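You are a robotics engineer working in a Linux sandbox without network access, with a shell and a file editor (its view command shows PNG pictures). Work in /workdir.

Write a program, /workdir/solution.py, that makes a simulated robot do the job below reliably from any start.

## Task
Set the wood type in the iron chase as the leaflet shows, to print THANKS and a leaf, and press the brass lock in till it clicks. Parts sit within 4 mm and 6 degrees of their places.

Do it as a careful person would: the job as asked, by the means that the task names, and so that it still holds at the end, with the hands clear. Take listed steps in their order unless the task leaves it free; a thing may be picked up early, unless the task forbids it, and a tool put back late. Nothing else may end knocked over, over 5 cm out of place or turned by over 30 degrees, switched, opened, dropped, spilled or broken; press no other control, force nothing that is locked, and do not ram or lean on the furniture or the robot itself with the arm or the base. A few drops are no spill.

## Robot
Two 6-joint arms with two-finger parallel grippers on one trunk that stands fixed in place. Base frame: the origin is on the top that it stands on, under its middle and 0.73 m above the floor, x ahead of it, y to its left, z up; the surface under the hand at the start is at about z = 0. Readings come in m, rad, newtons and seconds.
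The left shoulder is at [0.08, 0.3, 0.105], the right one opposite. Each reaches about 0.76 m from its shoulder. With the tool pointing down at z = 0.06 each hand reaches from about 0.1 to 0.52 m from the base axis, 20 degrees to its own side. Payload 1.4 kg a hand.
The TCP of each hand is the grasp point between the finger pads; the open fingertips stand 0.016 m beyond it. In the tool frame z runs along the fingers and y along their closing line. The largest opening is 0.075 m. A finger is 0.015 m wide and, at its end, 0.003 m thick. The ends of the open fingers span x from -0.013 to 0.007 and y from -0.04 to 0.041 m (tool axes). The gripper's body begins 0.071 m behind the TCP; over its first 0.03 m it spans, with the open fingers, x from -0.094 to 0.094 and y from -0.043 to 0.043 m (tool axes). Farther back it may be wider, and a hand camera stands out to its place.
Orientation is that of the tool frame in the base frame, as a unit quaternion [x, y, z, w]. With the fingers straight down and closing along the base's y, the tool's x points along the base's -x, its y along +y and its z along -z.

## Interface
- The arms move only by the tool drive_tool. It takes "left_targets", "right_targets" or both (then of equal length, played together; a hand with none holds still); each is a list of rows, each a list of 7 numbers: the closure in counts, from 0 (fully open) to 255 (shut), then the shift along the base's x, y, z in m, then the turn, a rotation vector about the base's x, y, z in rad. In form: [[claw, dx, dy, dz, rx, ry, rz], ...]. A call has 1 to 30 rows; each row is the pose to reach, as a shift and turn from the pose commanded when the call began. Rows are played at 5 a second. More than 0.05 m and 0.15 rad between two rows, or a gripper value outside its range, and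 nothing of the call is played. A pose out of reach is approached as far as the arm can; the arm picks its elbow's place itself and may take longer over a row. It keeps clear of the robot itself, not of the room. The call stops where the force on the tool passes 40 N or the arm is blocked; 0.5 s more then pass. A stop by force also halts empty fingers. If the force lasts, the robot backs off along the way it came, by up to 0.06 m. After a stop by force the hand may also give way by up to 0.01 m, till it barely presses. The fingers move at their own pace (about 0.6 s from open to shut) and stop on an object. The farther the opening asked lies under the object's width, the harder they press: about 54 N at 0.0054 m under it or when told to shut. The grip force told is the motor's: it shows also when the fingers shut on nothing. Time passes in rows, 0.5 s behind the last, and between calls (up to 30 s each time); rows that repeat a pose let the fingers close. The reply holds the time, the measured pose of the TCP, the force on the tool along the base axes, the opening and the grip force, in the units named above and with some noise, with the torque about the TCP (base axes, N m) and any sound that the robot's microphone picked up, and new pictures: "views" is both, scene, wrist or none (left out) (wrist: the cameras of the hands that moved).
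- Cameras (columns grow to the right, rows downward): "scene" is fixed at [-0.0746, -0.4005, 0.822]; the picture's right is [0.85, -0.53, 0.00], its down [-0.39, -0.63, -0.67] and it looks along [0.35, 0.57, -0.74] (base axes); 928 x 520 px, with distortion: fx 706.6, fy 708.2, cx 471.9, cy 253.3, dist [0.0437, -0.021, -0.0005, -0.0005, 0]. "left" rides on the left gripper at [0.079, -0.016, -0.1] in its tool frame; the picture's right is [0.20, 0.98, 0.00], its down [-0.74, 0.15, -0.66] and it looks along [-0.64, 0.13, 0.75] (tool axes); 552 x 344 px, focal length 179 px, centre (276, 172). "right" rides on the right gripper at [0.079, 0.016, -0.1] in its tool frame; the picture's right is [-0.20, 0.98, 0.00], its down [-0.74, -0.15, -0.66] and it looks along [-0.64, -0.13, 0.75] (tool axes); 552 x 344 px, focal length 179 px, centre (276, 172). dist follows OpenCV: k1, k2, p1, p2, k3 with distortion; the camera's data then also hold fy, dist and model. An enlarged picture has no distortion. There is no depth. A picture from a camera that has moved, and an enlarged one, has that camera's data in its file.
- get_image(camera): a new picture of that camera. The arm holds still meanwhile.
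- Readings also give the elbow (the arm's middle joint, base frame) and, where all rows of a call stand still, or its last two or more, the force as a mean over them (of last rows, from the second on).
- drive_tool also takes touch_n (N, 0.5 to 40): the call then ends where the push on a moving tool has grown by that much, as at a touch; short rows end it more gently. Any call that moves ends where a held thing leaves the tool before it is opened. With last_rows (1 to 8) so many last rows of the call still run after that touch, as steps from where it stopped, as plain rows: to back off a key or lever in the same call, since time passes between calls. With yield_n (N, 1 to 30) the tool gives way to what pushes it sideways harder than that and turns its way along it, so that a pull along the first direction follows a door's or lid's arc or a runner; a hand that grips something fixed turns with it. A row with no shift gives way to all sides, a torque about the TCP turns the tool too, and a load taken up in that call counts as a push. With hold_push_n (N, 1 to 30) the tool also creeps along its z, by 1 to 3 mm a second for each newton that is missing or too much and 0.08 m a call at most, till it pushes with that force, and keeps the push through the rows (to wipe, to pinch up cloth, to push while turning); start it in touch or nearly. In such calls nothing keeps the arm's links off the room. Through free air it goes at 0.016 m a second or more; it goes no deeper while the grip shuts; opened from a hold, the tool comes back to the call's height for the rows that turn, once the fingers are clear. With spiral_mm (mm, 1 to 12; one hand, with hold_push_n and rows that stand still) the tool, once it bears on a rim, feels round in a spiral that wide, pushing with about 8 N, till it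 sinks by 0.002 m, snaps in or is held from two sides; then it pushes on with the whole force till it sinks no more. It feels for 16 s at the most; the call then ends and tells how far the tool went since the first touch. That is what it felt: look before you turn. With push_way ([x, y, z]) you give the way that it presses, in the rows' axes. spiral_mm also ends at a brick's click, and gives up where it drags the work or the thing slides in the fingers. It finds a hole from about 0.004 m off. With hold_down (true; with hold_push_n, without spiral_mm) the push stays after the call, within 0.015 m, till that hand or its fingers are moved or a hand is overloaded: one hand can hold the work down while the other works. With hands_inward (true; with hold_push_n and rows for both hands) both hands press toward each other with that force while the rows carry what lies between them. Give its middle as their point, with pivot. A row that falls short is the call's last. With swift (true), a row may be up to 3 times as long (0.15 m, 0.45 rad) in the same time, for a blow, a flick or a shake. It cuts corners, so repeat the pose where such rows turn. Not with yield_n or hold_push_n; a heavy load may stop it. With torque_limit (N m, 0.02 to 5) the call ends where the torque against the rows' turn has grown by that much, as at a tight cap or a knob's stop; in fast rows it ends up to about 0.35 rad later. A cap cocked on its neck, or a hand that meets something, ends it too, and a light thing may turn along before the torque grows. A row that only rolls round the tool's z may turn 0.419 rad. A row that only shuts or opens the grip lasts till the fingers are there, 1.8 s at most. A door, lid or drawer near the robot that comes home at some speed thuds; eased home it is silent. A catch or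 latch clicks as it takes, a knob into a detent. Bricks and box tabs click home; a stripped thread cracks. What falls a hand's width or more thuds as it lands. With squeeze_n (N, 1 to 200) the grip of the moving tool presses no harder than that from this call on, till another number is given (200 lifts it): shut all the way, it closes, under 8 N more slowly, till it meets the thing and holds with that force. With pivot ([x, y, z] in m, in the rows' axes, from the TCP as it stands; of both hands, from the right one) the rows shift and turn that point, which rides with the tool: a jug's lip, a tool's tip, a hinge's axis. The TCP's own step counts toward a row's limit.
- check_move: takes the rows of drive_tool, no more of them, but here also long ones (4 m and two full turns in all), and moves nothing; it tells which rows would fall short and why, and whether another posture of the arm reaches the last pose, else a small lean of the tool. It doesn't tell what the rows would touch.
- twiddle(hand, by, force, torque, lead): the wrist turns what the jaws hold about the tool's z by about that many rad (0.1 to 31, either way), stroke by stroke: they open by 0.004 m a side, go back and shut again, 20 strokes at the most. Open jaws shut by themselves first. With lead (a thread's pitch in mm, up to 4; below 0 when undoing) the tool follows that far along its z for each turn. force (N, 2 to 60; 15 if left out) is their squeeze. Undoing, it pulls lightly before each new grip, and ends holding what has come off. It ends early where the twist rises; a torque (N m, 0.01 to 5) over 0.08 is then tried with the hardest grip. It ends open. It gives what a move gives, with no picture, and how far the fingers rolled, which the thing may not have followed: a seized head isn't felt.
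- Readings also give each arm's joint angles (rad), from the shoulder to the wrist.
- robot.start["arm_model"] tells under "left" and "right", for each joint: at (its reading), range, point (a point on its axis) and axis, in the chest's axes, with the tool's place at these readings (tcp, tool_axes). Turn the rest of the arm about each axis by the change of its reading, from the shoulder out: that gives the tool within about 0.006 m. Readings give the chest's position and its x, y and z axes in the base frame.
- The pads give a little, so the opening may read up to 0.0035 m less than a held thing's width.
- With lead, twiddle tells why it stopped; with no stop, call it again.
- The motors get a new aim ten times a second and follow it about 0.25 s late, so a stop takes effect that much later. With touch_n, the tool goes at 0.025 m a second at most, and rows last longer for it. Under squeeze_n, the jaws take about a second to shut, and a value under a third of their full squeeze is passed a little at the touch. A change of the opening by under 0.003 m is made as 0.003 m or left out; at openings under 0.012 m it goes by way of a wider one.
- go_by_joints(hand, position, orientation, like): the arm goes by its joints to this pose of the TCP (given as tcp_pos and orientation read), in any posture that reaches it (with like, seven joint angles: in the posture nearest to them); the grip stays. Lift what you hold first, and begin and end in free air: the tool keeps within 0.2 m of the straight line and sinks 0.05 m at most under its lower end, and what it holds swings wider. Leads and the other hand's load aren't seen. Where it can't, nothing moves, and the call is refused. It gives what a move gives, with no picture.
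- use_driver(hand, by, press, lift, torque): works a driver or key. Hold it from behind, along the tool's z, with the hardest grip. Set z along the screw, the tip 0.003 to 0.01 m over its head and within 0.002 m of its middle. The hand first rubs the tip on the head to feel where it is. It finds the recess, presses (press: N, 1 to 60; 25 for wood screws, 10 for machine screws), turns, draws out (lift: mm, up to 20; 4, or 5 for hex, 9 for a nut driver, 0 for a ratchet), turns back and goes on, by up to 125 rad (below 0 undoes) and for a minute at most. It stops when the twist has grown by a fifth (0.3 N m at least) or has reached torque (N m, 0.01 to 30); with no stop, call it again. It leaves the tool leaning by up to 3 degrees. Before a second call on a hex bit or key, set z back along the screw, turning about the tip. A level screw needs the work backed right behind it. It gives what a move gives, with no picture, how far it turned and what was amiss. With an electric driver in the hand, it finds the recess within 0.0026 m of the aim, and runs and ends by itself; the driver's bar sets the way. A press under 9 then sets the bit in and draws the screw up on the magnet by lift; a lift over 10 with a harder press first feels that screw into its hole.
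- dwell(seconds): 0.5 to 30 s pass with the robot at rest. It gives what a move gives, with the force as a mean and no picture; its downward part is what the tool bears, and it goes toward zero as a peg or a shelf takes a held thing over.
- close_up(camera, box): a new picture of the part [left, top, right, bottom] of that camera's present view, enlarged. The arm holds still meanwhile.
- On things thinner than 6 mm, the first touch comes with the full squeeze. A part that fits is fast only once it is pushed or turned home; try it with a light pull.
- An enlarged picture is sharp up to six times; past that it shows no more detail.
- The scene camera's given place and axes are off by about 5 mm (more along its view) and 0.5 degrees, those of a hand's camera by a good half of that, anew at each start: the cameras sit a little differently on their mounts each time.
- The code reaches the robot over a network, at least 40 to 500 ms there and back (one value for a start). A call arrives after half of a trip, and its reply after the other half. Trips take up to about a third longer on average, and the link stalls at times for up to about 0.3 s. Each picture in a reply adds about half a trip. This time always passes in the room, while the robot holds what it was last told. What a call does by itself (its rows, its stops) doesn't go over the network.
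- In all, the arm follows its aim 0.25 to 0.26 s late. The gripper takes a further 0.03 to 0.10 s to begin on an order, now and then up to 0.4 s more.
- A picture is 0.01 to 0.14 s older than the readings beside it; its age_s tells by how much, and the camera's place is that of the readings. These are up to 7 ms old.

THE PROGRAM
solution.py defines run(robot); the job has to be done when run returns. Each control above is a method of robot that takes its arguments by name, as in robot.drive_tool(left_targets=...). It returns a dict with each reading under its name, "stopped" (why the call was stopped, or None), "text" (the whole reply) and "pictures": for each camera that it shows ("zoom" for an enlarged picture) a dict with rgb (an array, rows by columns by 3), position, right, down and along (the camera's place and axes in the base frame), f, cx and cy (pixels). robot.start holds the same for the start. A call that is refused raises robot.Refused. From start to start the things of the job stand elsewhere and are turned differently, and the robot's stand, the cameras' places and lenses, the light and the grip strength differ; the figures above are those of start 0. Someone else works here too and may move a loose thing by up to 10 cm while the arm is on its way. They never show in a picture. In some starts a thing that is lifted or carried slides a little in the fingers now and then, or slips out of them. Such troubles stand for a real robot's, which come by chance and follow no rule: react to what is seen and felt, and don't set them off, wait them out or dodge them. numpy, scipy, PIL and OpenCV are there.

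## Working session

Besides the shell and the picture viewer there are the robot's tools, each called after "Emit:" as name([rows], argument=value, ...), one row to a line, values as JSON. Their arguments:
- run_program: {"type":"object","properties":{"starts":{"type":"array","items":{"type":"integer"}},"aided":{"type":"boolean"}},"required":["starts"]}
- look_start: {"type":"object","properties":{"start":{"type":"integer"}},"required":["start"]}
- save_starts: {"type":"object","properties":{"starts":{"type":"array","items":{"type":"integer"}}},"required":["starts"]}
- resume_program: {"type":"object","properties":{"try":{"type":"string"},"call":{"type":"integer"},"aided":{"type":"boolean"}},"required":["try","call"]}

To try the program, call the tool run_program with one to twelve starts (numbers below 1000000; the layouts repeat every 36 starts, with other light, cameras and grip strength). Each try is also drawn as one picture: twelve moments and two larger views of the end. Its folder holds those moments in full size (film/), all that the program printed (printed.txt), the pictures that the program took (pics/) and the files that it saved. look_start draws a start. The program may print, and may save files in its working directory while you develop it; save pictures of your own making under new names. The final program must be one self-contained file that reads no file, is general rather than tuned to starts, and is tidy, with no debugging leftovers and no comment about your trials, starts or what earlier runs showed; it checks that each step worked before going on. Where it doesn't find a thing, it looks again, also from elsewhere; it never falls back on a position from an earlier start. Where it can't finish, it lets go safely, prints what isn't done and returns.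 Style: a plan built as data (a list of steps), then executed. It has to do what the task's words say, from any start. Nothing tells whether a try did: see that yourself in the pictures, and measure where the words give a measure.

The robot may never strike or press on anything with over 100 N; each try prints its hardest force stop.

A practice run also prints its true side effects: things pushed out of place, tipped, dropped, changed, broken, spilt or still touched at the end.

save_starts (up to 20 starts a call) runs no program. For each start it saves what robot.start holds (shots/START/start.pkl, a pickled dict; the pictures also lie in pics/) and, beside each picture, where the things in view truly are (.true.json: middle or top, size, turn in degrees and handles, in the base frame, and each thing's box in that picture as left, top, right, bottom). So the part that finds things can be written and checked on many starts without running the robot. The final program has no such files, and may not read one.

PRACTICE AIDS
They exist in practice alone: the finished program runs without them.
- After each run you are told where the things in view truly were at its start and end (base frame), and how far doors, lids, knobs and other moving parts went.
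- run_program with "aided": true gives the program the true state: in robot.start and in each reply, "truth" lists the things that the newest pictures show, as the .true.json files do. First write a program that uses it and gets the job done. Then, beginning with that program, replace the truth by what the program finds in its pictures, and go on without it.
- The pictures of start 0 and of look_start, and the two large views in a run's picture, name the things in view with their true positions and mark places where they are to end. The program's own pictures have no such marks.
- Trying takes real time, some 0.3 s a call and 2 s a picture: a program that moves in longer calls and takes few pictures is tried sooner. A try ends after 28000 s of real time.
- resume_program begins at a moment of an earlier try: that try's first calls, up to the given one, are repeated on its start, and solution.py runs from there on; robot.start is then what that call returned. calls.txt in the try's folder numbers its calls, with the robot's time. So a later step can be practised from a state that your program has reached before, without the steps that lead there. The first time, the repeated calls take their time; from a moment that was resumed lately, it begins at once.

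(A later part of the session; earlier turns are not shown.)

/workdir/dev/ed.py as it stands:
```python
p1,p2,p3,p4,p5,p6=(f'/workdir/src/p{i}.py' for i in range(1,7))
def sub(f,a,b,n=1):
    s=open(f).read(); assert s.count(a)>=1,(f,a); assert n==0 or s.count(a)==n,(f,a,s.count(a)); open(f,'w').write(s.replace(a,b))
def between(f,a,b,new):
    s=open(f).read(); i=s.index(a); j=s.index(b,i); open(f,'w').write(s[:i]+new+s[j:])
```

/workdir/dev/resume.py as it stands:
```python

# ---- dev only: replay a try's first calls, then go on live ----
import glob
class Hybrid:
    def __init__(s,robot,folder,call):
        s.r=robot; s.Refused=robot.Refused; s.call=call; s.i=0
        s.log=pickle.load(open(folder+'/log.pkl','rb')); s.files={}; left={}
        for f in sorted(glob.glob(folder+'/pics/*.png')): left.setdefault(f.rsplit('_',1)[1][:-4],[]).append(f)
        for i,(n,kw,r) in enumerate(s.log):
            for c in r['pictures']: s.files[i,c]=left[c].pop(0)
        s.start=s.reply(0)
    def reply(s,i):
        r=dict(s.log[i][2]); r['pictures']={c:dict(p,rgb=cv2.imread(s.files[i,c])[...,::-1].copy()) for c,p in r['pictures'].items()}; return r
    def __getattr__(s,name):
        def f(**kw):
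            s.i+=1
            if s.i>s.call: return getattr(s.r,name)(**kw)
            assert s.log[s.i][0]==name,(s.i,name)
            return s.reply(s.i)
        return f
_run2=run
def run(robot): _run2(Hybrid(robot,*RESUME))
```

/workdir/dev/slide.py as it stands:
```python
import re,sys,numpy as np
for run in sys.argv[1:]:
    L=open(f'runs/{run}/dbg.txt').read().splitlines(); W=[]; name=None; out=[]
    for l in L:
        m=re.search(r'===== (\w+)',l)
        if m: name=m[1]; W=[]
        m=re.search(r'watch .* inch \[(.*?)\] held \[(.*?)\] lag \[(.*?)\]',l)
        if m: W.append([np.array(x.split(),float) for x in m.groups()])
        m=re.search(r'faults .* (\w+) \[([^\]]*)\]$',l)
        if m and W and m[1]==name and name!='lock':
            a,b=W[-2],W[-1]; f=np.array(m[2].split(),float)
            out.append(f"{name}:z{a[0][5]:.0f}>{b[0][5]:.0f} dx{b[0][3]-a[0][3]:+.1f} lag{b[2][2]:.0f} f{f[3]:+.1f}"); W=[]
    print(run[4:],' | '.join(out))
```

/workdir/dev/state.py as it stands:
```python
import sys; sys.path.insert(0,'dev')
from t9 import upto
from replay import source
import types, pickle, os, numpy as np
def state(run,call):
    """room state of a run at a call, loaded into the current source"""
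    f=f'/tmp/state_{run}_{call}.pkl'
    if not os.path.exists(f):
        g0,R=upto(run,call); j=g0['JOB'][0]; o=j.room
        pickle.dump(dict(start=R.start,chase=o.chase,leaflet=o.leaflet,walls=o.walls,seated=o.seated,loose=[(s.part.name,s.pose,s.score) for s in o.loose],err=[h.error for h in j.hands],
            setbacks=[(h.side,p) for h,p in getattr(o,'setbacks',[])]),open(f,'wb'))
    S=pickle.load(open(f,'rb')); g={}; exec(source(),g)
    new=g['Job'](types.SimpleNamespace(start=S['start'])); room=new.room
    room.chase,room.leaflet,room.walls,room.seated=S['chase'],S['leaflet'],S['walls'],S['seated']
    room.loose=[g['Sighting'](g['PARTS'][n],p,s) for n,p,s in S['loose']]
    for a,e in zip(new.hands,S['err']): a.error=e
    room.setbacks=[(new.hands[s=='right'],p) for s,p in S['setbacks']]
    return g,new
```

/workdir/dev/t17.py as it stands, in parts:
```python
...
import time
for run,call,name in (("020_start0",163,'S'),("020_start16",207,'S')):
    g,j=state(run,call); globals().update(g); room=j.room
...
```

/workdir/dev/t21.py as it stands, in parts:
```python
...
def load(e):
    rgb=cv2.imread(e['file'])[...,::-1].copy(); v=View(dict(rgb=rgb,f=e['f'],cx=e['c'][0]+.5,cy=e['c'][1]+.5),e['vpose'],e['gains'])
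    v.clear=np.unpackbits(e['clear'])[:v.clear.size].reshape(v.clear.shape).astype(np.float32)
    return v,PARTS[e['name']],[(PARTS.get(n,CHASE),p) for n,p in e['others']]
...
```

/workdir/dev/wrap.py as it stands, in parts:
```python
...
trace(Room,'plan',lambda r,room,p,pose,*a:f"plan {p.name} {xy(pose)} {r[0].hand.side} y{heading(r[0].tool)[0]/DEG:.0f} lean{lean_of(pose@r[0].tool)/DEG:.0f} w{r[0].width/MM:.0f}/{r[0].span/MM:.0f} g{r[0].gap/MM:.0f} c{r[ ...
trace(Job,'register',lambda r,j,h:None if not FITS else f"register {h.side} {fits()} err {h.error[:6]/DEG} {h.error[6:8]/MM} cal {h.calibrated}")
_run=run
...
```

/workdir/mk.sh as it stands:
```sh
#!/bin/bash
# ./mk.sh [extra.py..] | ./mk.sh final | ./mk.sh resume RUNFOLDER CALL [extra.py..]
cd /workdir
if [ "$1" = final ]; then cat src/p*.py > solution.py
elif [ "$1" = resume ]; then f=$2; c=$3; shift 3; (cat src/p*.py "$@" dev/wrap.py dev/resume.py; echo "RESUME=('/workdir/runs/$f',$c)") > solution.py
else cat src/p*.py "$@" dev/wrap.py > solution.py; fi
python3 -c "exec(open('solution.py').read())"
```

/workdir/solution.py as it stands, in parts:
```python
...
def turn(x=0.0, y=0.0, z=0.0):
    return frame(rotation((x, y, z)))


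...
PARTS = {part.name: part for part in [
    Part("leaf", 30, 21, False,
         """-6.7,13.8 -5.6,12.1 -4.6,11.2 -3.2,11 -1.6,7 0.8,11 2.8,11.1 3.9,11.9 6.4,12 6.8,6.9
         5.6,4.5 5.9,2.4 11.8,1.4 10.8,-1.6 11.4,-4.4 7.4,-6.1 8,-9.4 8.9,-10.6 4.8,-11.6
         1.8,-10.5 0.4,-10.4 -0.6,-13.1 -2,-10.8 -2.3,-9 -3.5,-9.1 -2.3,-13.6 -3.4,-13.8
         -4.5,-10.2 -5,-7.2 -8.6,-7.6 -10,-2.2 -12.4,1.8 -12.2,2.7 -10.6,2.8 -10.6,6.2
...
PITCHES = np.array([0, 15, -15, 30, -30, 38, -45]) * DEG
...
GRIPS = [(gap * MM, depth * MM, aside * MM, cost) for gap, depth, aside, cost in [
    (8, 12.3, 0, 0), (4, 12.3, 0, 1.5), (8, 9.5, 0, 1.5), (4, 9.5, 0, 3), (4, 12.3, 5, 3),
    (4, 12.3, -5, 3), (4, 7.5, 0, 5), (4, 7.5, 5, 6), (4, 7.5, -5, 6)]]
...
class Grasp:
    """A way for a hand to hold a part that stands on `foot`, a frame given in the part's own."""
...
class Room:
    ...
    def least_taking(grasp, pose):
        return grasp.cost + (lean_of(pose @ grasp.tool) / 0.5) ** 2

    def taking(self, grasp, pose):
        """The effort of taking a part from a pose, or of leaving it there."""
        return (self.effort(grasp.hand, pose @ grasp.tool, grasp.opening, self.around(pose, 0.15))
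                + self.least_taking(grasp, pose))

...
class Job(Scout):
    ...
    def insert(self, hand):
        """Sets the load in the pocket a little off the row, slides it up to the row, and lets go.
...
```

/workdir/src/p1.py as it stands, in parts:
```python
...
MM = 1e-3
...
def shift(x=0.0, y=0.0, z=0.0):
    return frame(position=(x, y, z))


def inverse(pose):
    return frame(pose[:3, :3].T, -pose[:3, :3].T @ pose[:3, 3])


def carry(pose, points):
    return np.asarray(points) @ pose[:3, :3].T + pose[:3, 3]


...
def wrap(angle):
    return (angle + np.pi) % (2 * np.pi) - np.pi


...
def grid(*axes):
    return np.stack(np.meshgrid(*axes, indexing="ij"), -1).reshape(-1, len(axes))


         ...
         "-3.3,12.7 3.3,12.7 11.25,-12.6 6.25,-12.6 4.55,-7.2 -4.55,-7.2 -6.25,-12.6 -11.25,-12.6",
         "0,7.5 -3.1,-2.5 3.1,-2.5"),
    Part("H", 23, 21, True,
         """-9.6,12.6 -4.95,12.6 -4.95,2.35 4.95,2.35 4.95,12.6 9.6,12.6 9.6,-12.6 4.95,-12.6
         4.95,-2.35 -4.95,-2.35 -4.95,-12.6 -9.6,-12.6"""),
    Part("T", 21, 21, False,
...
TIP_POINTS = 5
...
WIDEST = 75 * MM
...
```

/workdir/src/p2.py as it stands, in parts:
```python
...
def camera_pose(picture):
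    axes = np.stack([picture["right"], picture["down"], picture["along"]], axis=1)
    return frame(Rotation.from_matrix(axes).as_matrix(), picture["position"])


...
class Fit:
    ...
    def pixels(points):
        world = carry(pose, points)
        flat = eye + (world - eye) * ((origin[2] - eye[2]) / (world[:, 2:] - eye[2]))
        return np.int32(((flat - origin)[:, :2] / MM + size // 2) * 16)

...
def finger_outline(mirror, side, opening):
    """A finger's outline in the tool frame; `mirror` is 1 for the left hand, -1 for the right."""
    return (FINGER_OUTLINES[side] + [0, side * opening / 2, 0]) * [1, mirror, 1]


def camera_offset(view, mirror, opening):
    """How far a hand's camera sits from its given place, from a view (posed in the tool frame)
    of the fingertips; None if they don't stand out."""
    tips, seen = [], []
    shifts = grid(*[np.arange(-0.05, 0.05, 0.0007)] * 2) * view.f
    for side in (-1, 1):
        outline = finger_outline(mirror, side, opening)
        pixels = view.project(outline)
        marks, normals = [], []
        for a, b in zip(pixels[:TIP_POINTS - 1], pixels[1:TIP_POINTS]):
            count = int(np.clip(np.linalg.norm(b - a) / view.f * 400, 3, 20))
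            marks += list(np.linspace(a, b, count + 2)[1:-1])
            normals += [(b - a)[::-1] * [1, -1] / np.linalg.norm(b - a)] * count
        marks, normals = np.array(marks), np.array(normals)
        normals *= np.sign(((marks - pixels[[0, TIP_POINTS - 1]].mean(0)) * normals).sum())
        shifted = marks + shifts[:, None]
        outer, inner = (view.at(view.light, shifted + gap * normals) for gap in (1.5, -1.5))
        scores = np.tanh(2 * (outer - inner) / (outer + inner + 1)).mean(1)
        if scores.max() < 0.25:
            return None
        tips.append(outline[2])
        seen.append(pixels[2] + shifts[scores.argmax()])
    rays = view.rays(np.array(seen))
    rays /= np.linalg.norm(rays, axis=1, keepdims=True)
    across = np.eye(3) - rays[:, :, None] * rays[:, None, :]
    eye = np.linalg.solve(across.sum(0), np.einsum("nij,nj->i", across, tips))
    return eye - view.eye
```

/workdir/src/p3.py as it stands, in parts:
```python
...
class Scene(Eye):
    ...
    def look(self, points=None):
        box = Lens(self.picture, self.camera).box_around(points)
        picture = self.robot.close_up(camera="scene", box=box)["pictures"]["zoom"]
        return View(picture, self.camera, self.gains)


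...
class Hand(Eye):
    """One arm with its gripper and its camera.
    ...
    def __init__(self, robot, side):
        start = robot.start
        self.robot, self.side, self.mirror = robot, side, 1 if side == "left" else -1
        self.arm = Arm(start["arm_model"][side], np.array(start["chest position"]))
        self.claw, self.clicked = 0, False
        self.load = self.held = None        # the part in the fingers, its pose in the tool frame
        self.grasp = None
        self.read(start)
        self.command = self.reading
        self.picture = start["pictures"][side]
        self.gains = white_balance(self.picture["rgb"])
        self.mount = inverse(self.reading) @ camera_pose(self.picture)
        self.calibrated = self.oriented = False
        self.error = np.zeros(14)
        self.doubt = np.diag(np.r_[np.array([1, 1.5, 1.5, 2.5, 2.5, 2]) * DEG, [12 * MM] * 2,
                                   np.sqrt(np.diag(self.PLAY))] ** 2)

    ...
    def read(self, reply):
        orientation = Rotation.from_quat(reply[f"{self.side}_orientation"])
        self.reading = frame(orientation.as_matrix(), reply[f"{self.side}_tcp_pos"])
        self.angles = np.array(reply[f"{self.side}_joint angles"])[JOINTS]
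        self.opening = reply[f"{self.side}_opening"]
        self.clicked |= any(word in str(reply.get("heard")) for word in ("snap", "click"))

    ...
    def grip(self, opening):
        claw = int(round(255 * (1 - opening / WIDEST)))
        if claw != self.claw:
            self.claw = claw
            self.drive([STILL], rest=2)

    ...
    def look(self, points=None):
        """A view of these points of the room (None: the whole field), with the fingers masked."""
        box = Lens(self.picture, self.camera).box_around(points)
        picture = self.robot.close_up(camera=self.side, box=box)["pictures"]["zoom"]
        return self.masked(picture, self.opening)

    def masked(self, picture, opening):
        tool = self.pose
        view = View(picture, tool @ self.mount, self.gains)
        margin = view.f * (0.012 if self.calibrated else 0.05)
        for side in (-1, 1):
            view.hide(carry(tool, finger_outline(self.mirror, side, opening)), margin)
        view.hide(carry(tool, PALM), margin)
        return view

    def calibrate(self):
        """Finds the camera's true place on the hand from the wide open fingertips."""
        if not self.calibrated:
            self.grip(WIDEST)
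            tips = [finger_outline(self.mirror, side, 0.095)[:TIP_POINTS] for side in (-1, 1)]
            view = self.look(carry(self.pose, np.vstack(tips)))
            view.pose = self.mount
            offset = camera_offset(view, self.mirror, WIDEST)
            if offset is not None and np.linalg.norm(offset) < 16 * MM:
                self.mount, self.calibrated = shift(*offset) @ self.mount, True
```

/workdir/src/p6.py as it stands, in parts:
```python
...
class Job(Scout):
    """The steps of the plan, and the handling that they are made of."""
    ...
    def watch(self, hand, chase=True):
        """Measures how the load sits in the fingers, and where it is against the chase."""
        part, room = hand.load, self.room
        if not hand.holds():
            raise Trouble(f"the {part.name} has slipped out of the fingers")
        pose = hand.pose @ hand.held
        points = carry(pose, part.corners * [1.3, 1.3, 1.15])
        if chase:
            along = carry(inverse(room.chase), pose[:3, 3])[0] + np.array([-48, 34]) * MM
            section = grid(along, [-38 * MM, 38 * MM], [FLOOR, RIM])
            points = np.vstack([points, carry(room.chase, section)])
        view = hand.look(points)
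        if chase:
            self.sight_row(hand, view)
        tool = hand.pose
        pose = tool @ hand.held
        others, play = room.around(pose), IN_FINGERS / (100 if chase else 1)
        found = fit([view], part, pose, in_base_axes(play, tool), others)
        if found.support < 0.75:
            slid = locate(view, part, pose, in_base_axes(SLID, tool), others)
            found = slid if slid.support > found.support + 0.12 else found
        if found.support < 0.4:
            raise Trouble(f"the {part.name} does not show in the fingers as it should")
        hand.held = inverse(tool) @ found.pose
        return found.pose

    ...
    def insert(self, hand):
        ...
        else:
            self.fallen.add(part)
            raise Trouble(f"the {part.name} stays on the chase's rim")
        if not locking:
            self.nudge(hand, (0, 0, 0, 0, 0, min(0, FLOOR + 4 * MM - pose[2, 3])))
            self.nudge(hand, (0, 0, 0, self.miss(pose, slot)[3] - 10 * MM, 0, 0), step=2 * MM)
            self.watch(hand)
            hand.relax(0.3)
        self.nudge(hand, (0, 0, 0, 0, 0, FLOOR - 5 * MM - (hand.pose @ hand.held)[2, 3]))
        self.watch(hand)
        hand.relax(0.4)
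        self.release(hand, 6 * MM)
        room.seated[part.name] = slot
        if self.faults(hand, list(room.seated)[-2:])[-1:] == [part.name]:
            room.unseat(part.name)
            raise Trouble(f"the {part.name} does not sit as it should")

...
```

View /workdir/m.png

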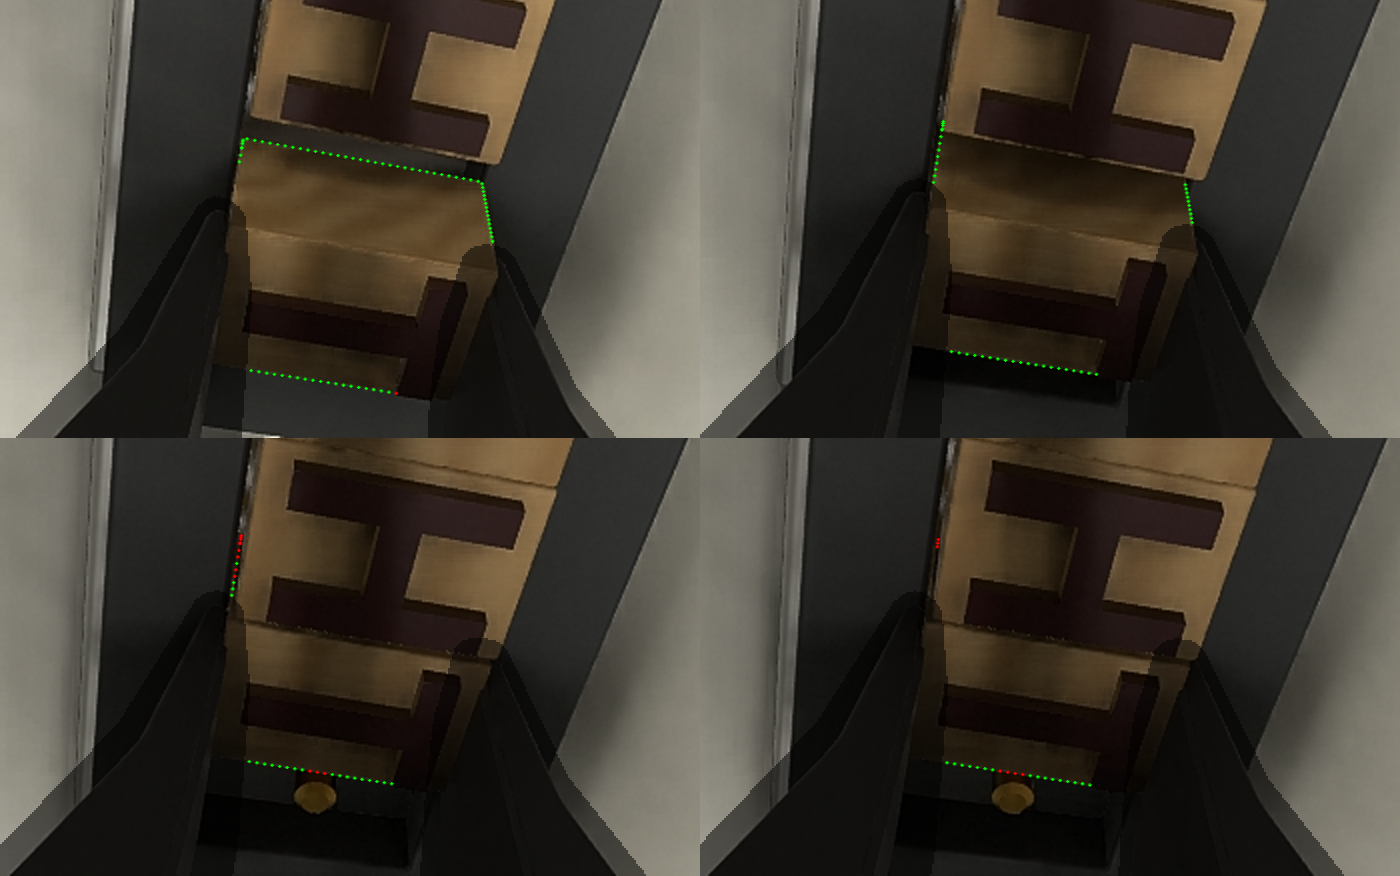

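```bash
cd /workdir && python3 - <<'E'
exec(open('dev/ed.py').read())
sub(p1,'''-4.95,2.35 4.95,2.35 4.95,12.6 9.6,12.6 9.6,-12.6 4.95,-12.6
         4.95,-2.35 -4.95,-2.35 -4.95''','''-4.95,2.15 4.95,2.15 4.95,12.6 9.6,12.6 9.6,-12.6 4.95,-12.6
         4.95,-2.15 -4.95,-2.15 -4.95''')
sub(p1,'"0,7.5 -3.1,-2.5 3.1,-2.5"','"0,7.4 -3.15,-2.8 3.15,-2.8"')
between(p2,'def camera_offset(','    shifts = grid(','''def camera_offset(view, mirror, opening):
    """How far a hand's camera sits from its given place, from a view (posed in the tool frame)
    of the fingertips, and how clearly these stand out all along their outlines."""
    tips, seen, clarity = [], [], 1.0
''')
between(p2,'        scores = np.tanh(2','        tips.append','''        contrast = np.tanh(2 * (outer - inner) / (outer + inner + 1))
        best = contrast.mean(1).argmax()
        clarity = min(clarity, np.percentile(contrast[best], 12))
''')
sub(p2,"seen.append(pixels[2] + shifts[scores.argmax()])","seen.append(pixels[2] + shifts[best])")
sub(p2,"    return eye - view.eye","    return eye - view.eye, clarity")
s=open(p3).read(); i=s.index('    def calibrate(self):')
open(p3,'w').write(s[:i]+'''    def calibrate(self):
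        """Finds the camera's true place on the hand from the wide open fingertips, unless these
        have once shown clearly."""
        if self.clarity < 0.4:
            self.grip(WIDEST)
            tips = [finger_outline(self.mirror, side, 0.095)[:TIP_POINTS] for side in (-1, 1)]
            view = self.look(carry(self.pose, np.vstack(tips)))
            view.pose = self.given
            offset, clarity = camera_offset(view, self.mirror, WIDEST)
            if clarity > self.clarity and np.linalg.norm(offset) < 16 * MM:
                self.mount, self.clarity = shift(*offset) @ self.given, clarity
''')
sub(p3,'''        self.mount = inverse(self.reading) @ camera_pose(self.picture)
        self.calibrated = self.oriented = False
''','''        self.mount = self.given = inverse(self.reading) @ camera_pose(self.picture)
        self.clarity = 0.0                  # of the view that the camera's place was found from
        self.oriented = False
''')
sub(p3,"(0.012 if self.calibrated else 0.05)","(0.012 if self.clarity else 0.05)")
sub('dev/wrap.py',"cal {h.calibrated}","cal {h.clarity:.2f} {(h.mount-h.given)[:3,3]/MM}")
sub(p6,'''            found = slid if slid.support > found.support + 0.12 else found
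''','''            if slid.support > found.support + 0.12 and slid.count > found.count + 10:
                found = slid
''')
sub(p6,"FLOOR - 5 * MM - (hand.pose @ hand.held)[2, 3]","FLOOR - 2.5 * MM - (hand.pose @ hand.held)[2, 3]")
E
python3 dev/t21.py H A S leaf | cut -c1-900; grep -n calibrat src/*.py
```

```text
H 32 support [0.8  0.97 0.99] count [121.65 187.  ]
   0(-9.6,12.6):-/-0.03 1(-5.0,12.6):-/+0.08 2(-5.0,2.1):+0.22/+0.07 3(5.0,2.1):+0.04/- 4(5.0,12.6):-/-0.03 5(9.6,12.6):-/+0.02 6(9.6,-12.6):-0.02/+0.01 7(5.0,-12.6):+0.07/- 8(5.0,-2.1):-0.16/- 9(-5.0,-2.1):-/+0.06 10(-5.0,-12.6):+0.01/+0.04 11(-9.6,-12.6):+0.07/-
A 16 support [0.88 0.94 0.95] count [146.75 195.5 ]
   0(-3.3,12.7):-/-0.06 1(3.3,12.7):-/+0.06 2(11.2,-12.6):-0.01/- 3(6.2,-12.6):+0.04/- 4(4.5,-7.2):-0.05/- 5(-4.5,-7.2):-/+0.03 6(-6.2,-12.6):-0.03/- 7(-11.2,-12.6):+0.01/- 8(0.0,7.4):-/+0.06 9(-3.1,-2.8):-/+0.02 10(3.1,-2.8):+0.02/-
S 18 support [0.84 0.95 0.98] count [113.3 161.5]
   0(0.2,12.8):-/-0.04 1(2.8,12.2):-/+0.02 2(5.5,10.8):-/+0.06 3(7.4,8.4):-/+0.01 4(8.1,6.0):-/- 5(8.1,3.7):-0.07/-0.01 6(6.8,0.9):-0.11/-0.06 7(5.0,-0.8):-/-0.06 8(2.8,-1.9):-0.34/- 9(-1.3,-2.6):-/- 10(-2.9,-3.6):-/- 11(-3.5,-5.2):-/- 12(-2.8,-6.9):-/- 13(-1.4,-7.7):-/- 14(0.0,-8.0):-/- 15(2.2,-7.3):-/- 16(3.6,-5.5):-/+0.00 17(7.7,-7.6):-/- 18(6.6,-9.6):+0.01/+0.01 19(4.8,-11.3):-/-0.02 20(2.5,-12.3):-/+0.01 21(-0.2,-12.8):-0.20/- 22(-2.8,-12.2):-0.02/- 23(-5.5,-10.8):+0.02/- 24(-7.4,-8.4):+0.03/-0.05 25(-8.1,-6.0):-/- 26(-8.1,-3.7):-0.01/+0.02 27(-6.8,-0.9):-0.11/-0.09 28(-5.0,0.8):-0.34/-0.06 29(-2.8,1.9):-/-0.02 30(1.3,2.6):-/- 31(2.9,3.6):-/- 32(3.5,5.2):-/- 33(2.8,6.9):-/- 34(1.4,7.7):-/- 35(0.0,8.0):-/- 36(-2.2,7.3):-/- 37(-3.6,5.5):-0.01/- 38(-7.7,7.6):-/- 39(-6.6,9.6):-0.08/-0.02 40(-4.8,11.3):-/-0.03 41(-2.5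,12.3):-/-0.02
leaf 11 support [0.93 0.94 0.94] count [151.5 188. ]
   0(-6.7,13.8):-/- 1(-5.6,12.1):-/- 2(-4.6,11.2):-/- 3(-3.2,11.0):-/-0.01 4(-1.6,7.0):-0.19/- 5(0.8,11.0):-/- 6(2.8,11.1):-/- 7(3.9,11.9):-/-0.20 8(6.4,12.0):-/+0.13 9(6.8,6.9):-/+0.90 10(5.6,4.5):-/- 11(5.9,2.4):-/+0.00 12(11.8,1.4):-/+0.62 13(10.8,-1.6):-/+0.10 14(11.4,-4.4):-/-0.05 15(7.4,-6.1):-/-0.03 16(8.0,-9.4):-/- 17(8.9,-10.6):-/-0.14 18(4.8,-11.6):-0.23/- 19(1.8,-10.5):-/- 20(0.4,-10.4):-/+0.00 21(-0.6,-13.1):-/- 22(-2.0,-10.8):-/- 23(-2.3,-9.0):-/- 24(-3.5,-9.1):-/- 25(-2.3,-13.6):-/- 26(-3.4,-13.8):+0.03/- 27(-4.5,-10.2):-0.20/- 28(-5.0,-7.2):-0.21/- 29(-8.6,-7.6):+0.03/- 30(-10.0,-2.2):+0.44/- 31(-12.4,1.8):-/- 32(-12.2,2.7):-/- 33(-10.6,2.8):+0.02/- 34(-10.6,6.2):+0.08/- 35(-11.6,9.8):-/- 36(-9.6,9.0):-0.15/-
src/p3.py:352:    def calibrate(self):
src/p5.py:57:        hand.calibrate()
src/p5.py:94:                hand.calibrate()
src/p6.py:30:        hand.calibrate()
```

```bash
cd /workdir && cat > dev/inject2.py <<'E'


# ---- dev: false faults ----
_review=Job.review; _once=[]
def review(j):
    r=_review(j)
    if not _once: _once.append(1); return ['A']
    return r
Job.review=review
_push=Hand.push; _p=[]
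def push(h,f):
    _p.append(1); return _push(h,f if len(_p)>1 else 2)
Hand.push=push
E
./mk.sh dev/inject2.py
```

```text
(no output)
```

Emit:
run_program(starts=[18,11], aided=true)

```text
start 18: the program ran to its end; ended at 721 s after 638 calls; force stops 0; side effects: none; picture: runs/024_start18/film.png
truly, at the start (base frame, m): leaf block middle [0.233, 0.348, 0.012], turned 112.0 degrees; letter s block middle [0.162, -0.073, 0.012], turned 89.0 degrees; letter k block middle [0.354, 0.308, 0.012], turned -158.0 degrees; letter n block middle [0.313, -0.01, 0.012], turned 50.0 degrees; letter a block middle [0.22, 0.076, 0.012], turned 106.0 degrees; letter h block middle [0.291, 0.401, 0.012], turned -62.0 degrees; letter t block middle [0.289, 0.319, 0.012], turned 12.0 degrees; brass lock middle [0.386, -0.048, 0.011], turned 54.0 degrees; leaf pane middle [0.365, -0.257, 0.01], turned -165.0 degrees; leaf pane middle [0.48, -0.257, 0.01], turned 35.0 degrees; leaf pane middle [0.345, -0.185, 0.01], turned 91.0 degrees; iron chase middle [0.34, 0.16, 0.012], turned -90.0 degrees; leaf pane middle [0.479, -0.178, 0.01], turned 134.0 degrees; thanks type leaflet middle [0.567, 0.213, 0.133], turned -93.0 degrees; leaf pane middle [0.25, -0.279, 0.01], turned 74.0 degrees; large silicone mat middle [0.36, -0.44, 0.001], turned -90.0 degrees
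truly, at the end (base frame, m): leaf block middle [0.341, 0.24, 0.024], turned -90.0 degrees; letter s block middle [0.341, 0.215, 0.024], turned 90.0 degrees; letter k block middle [0.341, 0.194, 0.024], turned -90.0 degrees; letter n block middle [0.341, 0.171, 0.024], turned -90.0 degrees; letter a block middle [0.341, 0.146, 0.024], turned -90.0 degrees; letter h block middle [0.341, 0.122, 0.024], turned 90.0 degrees; letter t block middle [0.34, 0.1, 0.024], turned -90.0 degrees; brass lock middle [0.34, 0.076, 0.023], turned 90.0 degrees; leaf pane middle [0.25, -0.279, 0.01], turned 74.0 degrees; leaf pane middle [0.237, -0.191, 0.01], turned 89.0 degrees; leaf pane middle [0.365, -0.257, 0.01], turned -165.0 degrees; leaf pane middle [0.345, -0.185, 0.01], turned 91.0 degrees; iron chase middle [0.34, 0.16, 0.012], turned -90.0 degrees; leaf frame middle [0.36, -0.442, 0.006], turned -90.0 degrees; large silicone mat middle [0.36, -0.44, 0.001], turned -90.0 degrees; leaf pane middle [0.48, -0.257, 0.01], turned 35.0 degrees
leaf: the leaf lies otherwise than it seemed; trying again
Setting anew from the A on
The type is set and the lock has clicked home.

start 11: the program ran to its end; ended at 899 s after 658 calls; force stops 0; side effects: none; picture: runs/024_start11/film.png
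truly, at the start (base frame, m): leaf block middle [0.391, 0.012, 0.012], turned 34.0 degrees; letter s block middle [0.219, -0.099, 0.012], turned 36.0 degrees; letter k block middle [0.163, 0.184, 0.012], turned -49.0 degrees; letter n block middle [0.201, 0.044, 0.012], turned -129.0 degrees; letter a block middle [0.32, -0.135, 0.012], turned -9.0 degrees; letter h block middle [0.166, 0.245, 0.012], turned -34.0 degrees; letter t block middle [0.223, 0.364, 0.012], turned 166.0 degrees; brass lock middle [0.348, 0.289, 0.011], turned -138.0 degrees; leaf pane middle [0.43, -0.307, 0.01], turned 35.0 degrees; leaf pane middle [0.429, -0.228, 0.01], turned 134.0 degrees; leaf pane middle [0.315, -0.307, 0.01], turned -165.0 degrees; leaf pane middle [0.295, -0.235, 0.01], turned 91.0 degrees; thanks type leaflet middle [0.551, 0.159, 0.133], turned -91.0 degrees; iron chase middle [0.29, 0.11, 0.012], turned -90.0 degrees; large silicone mat middle [0.31, -0.49, 0.001], turned -90.0 degrees; leaf frame middle [0.31, -0.492, 0.006], turned -90.0 degrees
truly, at the end (base frame, m): leaf block middle [0.29, 0.19, 0.024], turned -90.0 degrees; letter s block middle [0.29, 0.165, 0.024], turned -90.0 degrees; letter k block middle [0.291, 0.144, 0.024], turned -90.0 degrees; letter n block middle [0.291, 0.121, 0.024], turned 90.0 degrees; letter a block middle [0.291, 0.097, 0.024], turned -90.0 degrees; letter h block middle [0.291, 0.072, 0.024], turned 90.0 degrees; letter t block middle [0.29, 0.05, 0.024], turned -90.0 degrees; brass lock middle [0.29, 0.026, 0.023], turned 90.0 degrees; leaf pane middle [0.2, -0.329, 0.01], turned 74.0 degrees; leaf pane middle [0.315, -0.307, 0.01], turned -165.0 degrees; leaf pane middle [0.187, -0.241, 0.01], turned 89.0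 degrees; leaf pane middle [0.295, -0.235, 0.01], turned 91.0 degrees; iron chase middle [0.29, 0.11, 0.012], turned -90.0 degrees; leaf pane middle [0.43, -0.307, 0.01], turned 35.0 degrees; large silicone mat middle [0.31, -0.49, 0.001], turned -90.0 degrees; leaf frame middle [0.31, -0.492, 0.006], turned -90.0 degrees
Setting anew from the A on
The type is set and the lock has clicked home.
```

```bash
cd /workdir && python3 dev/slide.py 024_start18 024_start11; grep -hE "register|PUSH|TEXT|STOPPED" runs/024_start18/dbg.txt runs/024_start11/dbg.txt | cut -c1-190; grep -h faults runs/024_start18/dbg.txt | tail -6 | cut -c1-260; python3 dev/moves.py 024_start18 024_start11; cat dev/moves.py | head -30
```

```text
start18 leaf:z14>12 dx+0.3 lag-3 f-0.7 | S:z13>12 dx+0.4 lag-1 f-0.5 | K:z15>14 dx+1.9 lag-4 f-2.7 | N:z14>13 dx+0.7 lag-5 f-2.5 | A:z15>13 dx+0.9 lag-4 f-2.7 | H:z15>15 dx+0.8 lag-5 f-1.3 | T:z13>13 dx+0.9 lag-2 f-0.0 | A:z14>11 dx+0.8 lag-2 f-1.1 | H:z14>14 dx+0.9 lag-3 f-0.1 | T:z12>12 dx+1.0 lag-1 f-0.0
start11 leaf:z16>15 dx+0.4 lag-7 f-1.5 | S:z15>15 dx+0.2 lag-7 f-1.0 | K:z14>13 dx+0.4 lag-2 f-0.8 | N:z15>15 dx+0.4 lag-6 f-0.7 | A:z14>14 dx+0.5 lag-5 f-1.0 | H:z14>14 dx+0.8 lag-4 f-0.6 | T:z14>14 dx+0.8 lag-4 f+0.6 | A:z13>12 dx+0.8 lag-3 f-0.9 | H:z15>14 dx+0.4 lag-6 f-0.7 | T:z13>14 dx-0.3 lag-5 f+0.0
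[19] register left ch:0.99/965 err [ 0.9  0.3 -0.6 -2.3  2.2 -0.7] [-2.1  1.6] cal 0.54 [-3.1 -1.8  2.6]
[32] register right ch:0.98/1034 err [-0.2  0.4  0.1  0.5 -0.0 -0.9] [9.0 0.4] cal 0.10 [-2.6  0.3  2.0]
[595] PUSH 2 [0.3396, 0.0828, 0.0512] [0.6, -0.9, 4.7] [0.8, -0.1, 0.8]
[597] register left ch:1.00/170 ch:0.98/136 lock:1.00/75 ch:0.94/151 lock:1.00/74 err [ 1.4  0.1 -0.4 -2.1  2.3 -0.1] [0.2 1.3] cal 0.54 [-3.1 -1.8  2.6]
[617] PUSH 26 [0.3391, 0.082, 0.0476] [-2.1, -1.6, 23.2] [0.9, -0.1, 0.4]
[617] TEXT heard: snap
[624] register left ch:0.99/173 ch:0.91/133 lock:1.00/74 ch:0.93/136 lock:0.94/68 err [ 1.5  0.1 -0.4 -2.1  2.4 -0.0] [0.3 1.7] cal 0.54 [-3.1 -1.8  2.6]
[9] register left ch:0.99/965 err [-0.0  0.4  0.2  0.2  1.2 -0.3] [5.3 2.8] cal 0.56 [ 3.3 -2.0 -3.2]
[192] register right ch:0.95/870 err [ 1.2  0.2  0.2  1.1  0.3 -2.7] [20.6 -7.3] cal 0.50 [ 0.5 -1.6  1.3]
[618] PUSH 2 [0.2887, 0.0207, 0.0534] [0.3, 0.7, 3.6] [-0.2, 0.1, 0.4]
[620] register left ch:1.00/253 ch:1.00/190 lock:0.94/103 ch:0.99/143 lock:0.87/93 err [-0.2  0.5  0.0  1.0  1.2 -0.3] [ 7.3 -0.2] cal 0.56 [ 3.3 -2.0 -3.2]
[639] PUSH 26 [0.2871, 0.0195, 0.0501] [-2.7, -0.9, 22.6] [-0.6, 0.3, 0.8]
[639] TEXT heard: snap
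[646] register left ch:0.99/283 ch:0.97/203 lock:0.94/83 ch:0.97/185 lock:0.93/79 err [-0.2  0.5  0.0  0.9  1.2 -0.3] [7.4 0.2] cal 0.56 [ 3.3 -2.0 -3.2]
[536]   faults [] ch:0.99/367 ch:0.98/396 A:1.00/154 H:1.00/171 T:0.99/135 A [-0.5 -0.2 -0.0  0.1 -0.6  1.4] H [ 0.7 -0.6  0.3  0.4 -0.3  0.6] T [-0.9 -1.1 -0.5 -0.1  0.1  1.4]
[582]   faults [] ch:0.94/363 ch:0.93/384 T:1.00/120 lock:1.00/35 T [-0.1  0.1  0.1 -0.0  0.2  0.3] lock [-0.7  0.5 -0.5  0.5  0.1 -0.3]
[602]   faults [] ch:0.99/367 ch:0.99/597 leaf:0.95/159 S:0.99/126 K:1.00/135 N:1.00/176 leaf [ 0.3 -0.3 -0.2  0.5 -0.7  2.1] S [-0.5  0.1 -0.1  0.0 -1.1  2.4] K [-0.3 -0.3 -0.1 -0.1 -0.6  1.3] N [ 0.1  0.1  0.1 -0.5 -0.4  0.9]
[607]   faults [] ch:1.00/303 ch:1.00/342 A:1.00/128 H:1.00/177 T:1.00/105 lock:1.00/74 A [-0.2 -0.6  0.1  0.3 -0.4  1.6] H [ 0.8 -0.7  0.2  0.5 -0.3  0.5] T [-0.0 -0.5 -0.1 -0.4  0.5  1.9] lock [ 0.4 -1.0 -0.1 -1.2  1.0  2.7]
[629]   faults [] ch:0.97/427 ch:0.99/606 leaf:0.95/157 S:1.00/124 K:1.00/164 N:1.00/172 leaf [ 0.2 -0.5 -0.2  0.4 -0.7  2.0] S [-0.4 -0.0 -0.1 -0.1 -0.9  2.0] K [-0.5 -0.2 -0.0 -0.3 -0.6  1.2] N [ 0.1  0.1  0.1 -0.7 -0.3  0.9]
[634]   faults [] ch:0.93/205 ch:0.91/206 A:1.00/125 H:1.00/170 T:1.00/122 lock:1.00/92 A [-0.2 -0.0  0.0  0.0 -0.3  1.7] H [ 0.7 -0.6  0.3  0.4 -0.3  0.6] T [-0.2 -0.6 -0.2 -0.3  0.4  1.7] lock [ 0.8 -0.8  0.6 -1.4  0.8  3.8]
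import pickle,sys,numpy as np
for f in sys.argv[1:]:
    L=pickle.load(open(f'runs/{f}/log.pkl','rb')); last={}
    for i,(n,kw,r) in enumerate(L):
        for t in r.get('truth') or []:
            if any(k in t['name'] for k in ('leaflet','chase','frame','mat')):
                c=(*t['centre'],t['yaw'])
                if t['name'] in last and np.abs(np.subtract(c,last[t['name']][0])*[1,1,1,.001]).max()>.0011: print(f,t['name'],last[t['name']][1],'->',i,last[t['name']][0],c); last[t['name']]=(c,i)
                last[t['name']]=(last.get(t['name'],(c,))[0],i)
```

View /workdir/runs/024_start11/film.png

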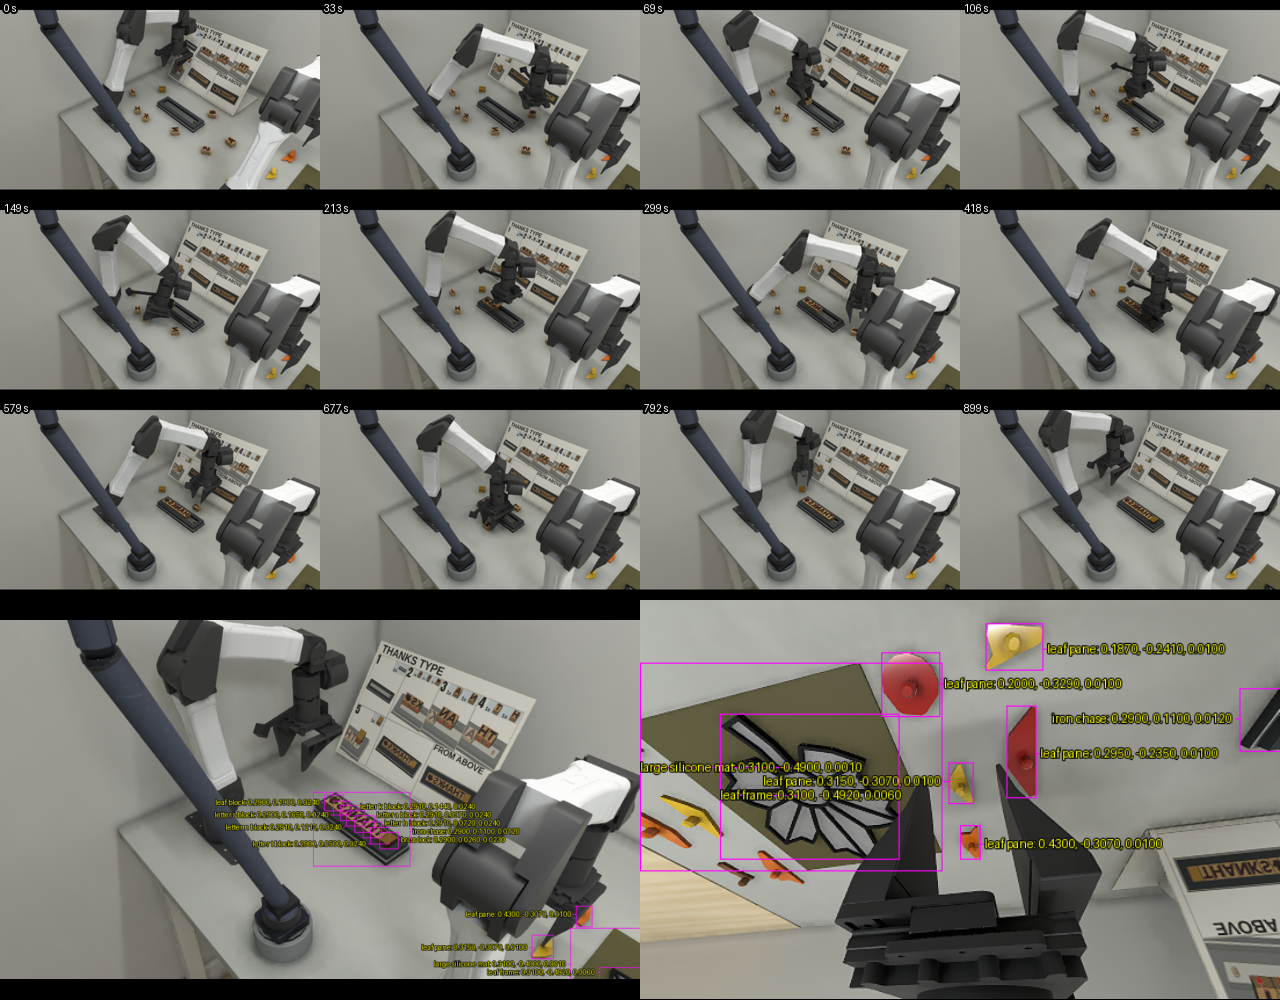

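```bash
cd /workdir && cat > dev/t22.py <<'E'
import sys; sys.path.insert(0,'dev')
from state import *
import glob,json,time
g,j=state("020_start0",163); globals().update(g); room=j.room
for h in j.hands: h.error=np.zeros(14)
room.loose=[];room.seated={};room.setbacks=[]; room.leaflet=None; room.walls={}
room.fixture_gap=lambda b,w=True:1.0
room.chase=shift(0.34,0.9)@turn(z=-np.pi/2)
part=PARTS['N']; rng=np.random.default_rng(0)
G=[Grasp(h,part,part.feet[0],q,p,gr) for h in j.hands for q in range(4) for p in PITCHES for gr in GRIPS[:4]]
pts=[]
for f in glob.glob('runs/*/log.pkl'):
    try: L=pickle.load(open(f,'rb'))
    except Exception: continue
    if 'inject' in open(f.replace('log.pkl','solution.py')).read(): continue
    first={}
    for n,kw,r in L[:]:
        for t in r.get('truth') or []:
            if ('block' in t['name'] or 'lock' in t['name']) and t['centre'][2]<0.0125: first.setdefault((t['name'],round(t['centre'][0],2),round(t['centre'][1],2)),t['centre'])
    pts+=list(first.values())
pts=np.unique(np.round(pts,2),axis=0)
im=np.full((700,1300,3),255,np.uint8); P=lambda x,y:(int((0.8-y)*1000),int((0.62-x)*1000))
for x,y in grid(np.arange(0.0,0.6,0.025),np.arange(-0.3,0.76,0.025)):
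    if min(np.hypot(x,y)-0.07,np.hypot(x-.062,y-.3)-0.05,np.hypot(x-.062,y+.3)-0.05)<0: continue
    pose=shift(x,y)@turn(z=rng.uniform(0,6.3)); best=np.inf
    for gr in sorted(G,key=lambda gr:room.least_taking(gr,pose)):
        if room.least_taking(gr,pose)>best or best<3: break
        best=min(best,room.taking(gr,pose))
    cv2.circle(im,P(x,y),11,(0,0,255) if best==np.inf else (0,180,255) if best>6 else (160,255,255) if best>3 else (190,240,190),-1)
for p in pts: cv2.circle(im,P(*p[:2]),3,(0,0,0),-1)
for y in np.arange(-0.3,0.8,0.1): cv2.putText(im,f'{y:.1f}',P(-0.04,y+.015),0,.5,(0,0,0))
for x in np.arange(0,0.61,0.1): cv2.putText(im,f'{x:.1f}',P(x,-0.35),0,.5,(0,0,0))
cv2.imwrite('m.png',im)
E
time python3 dev/t22.py
```

```text
real	0m24.942s
user	0m24.733s
sys	0m0.099s
```

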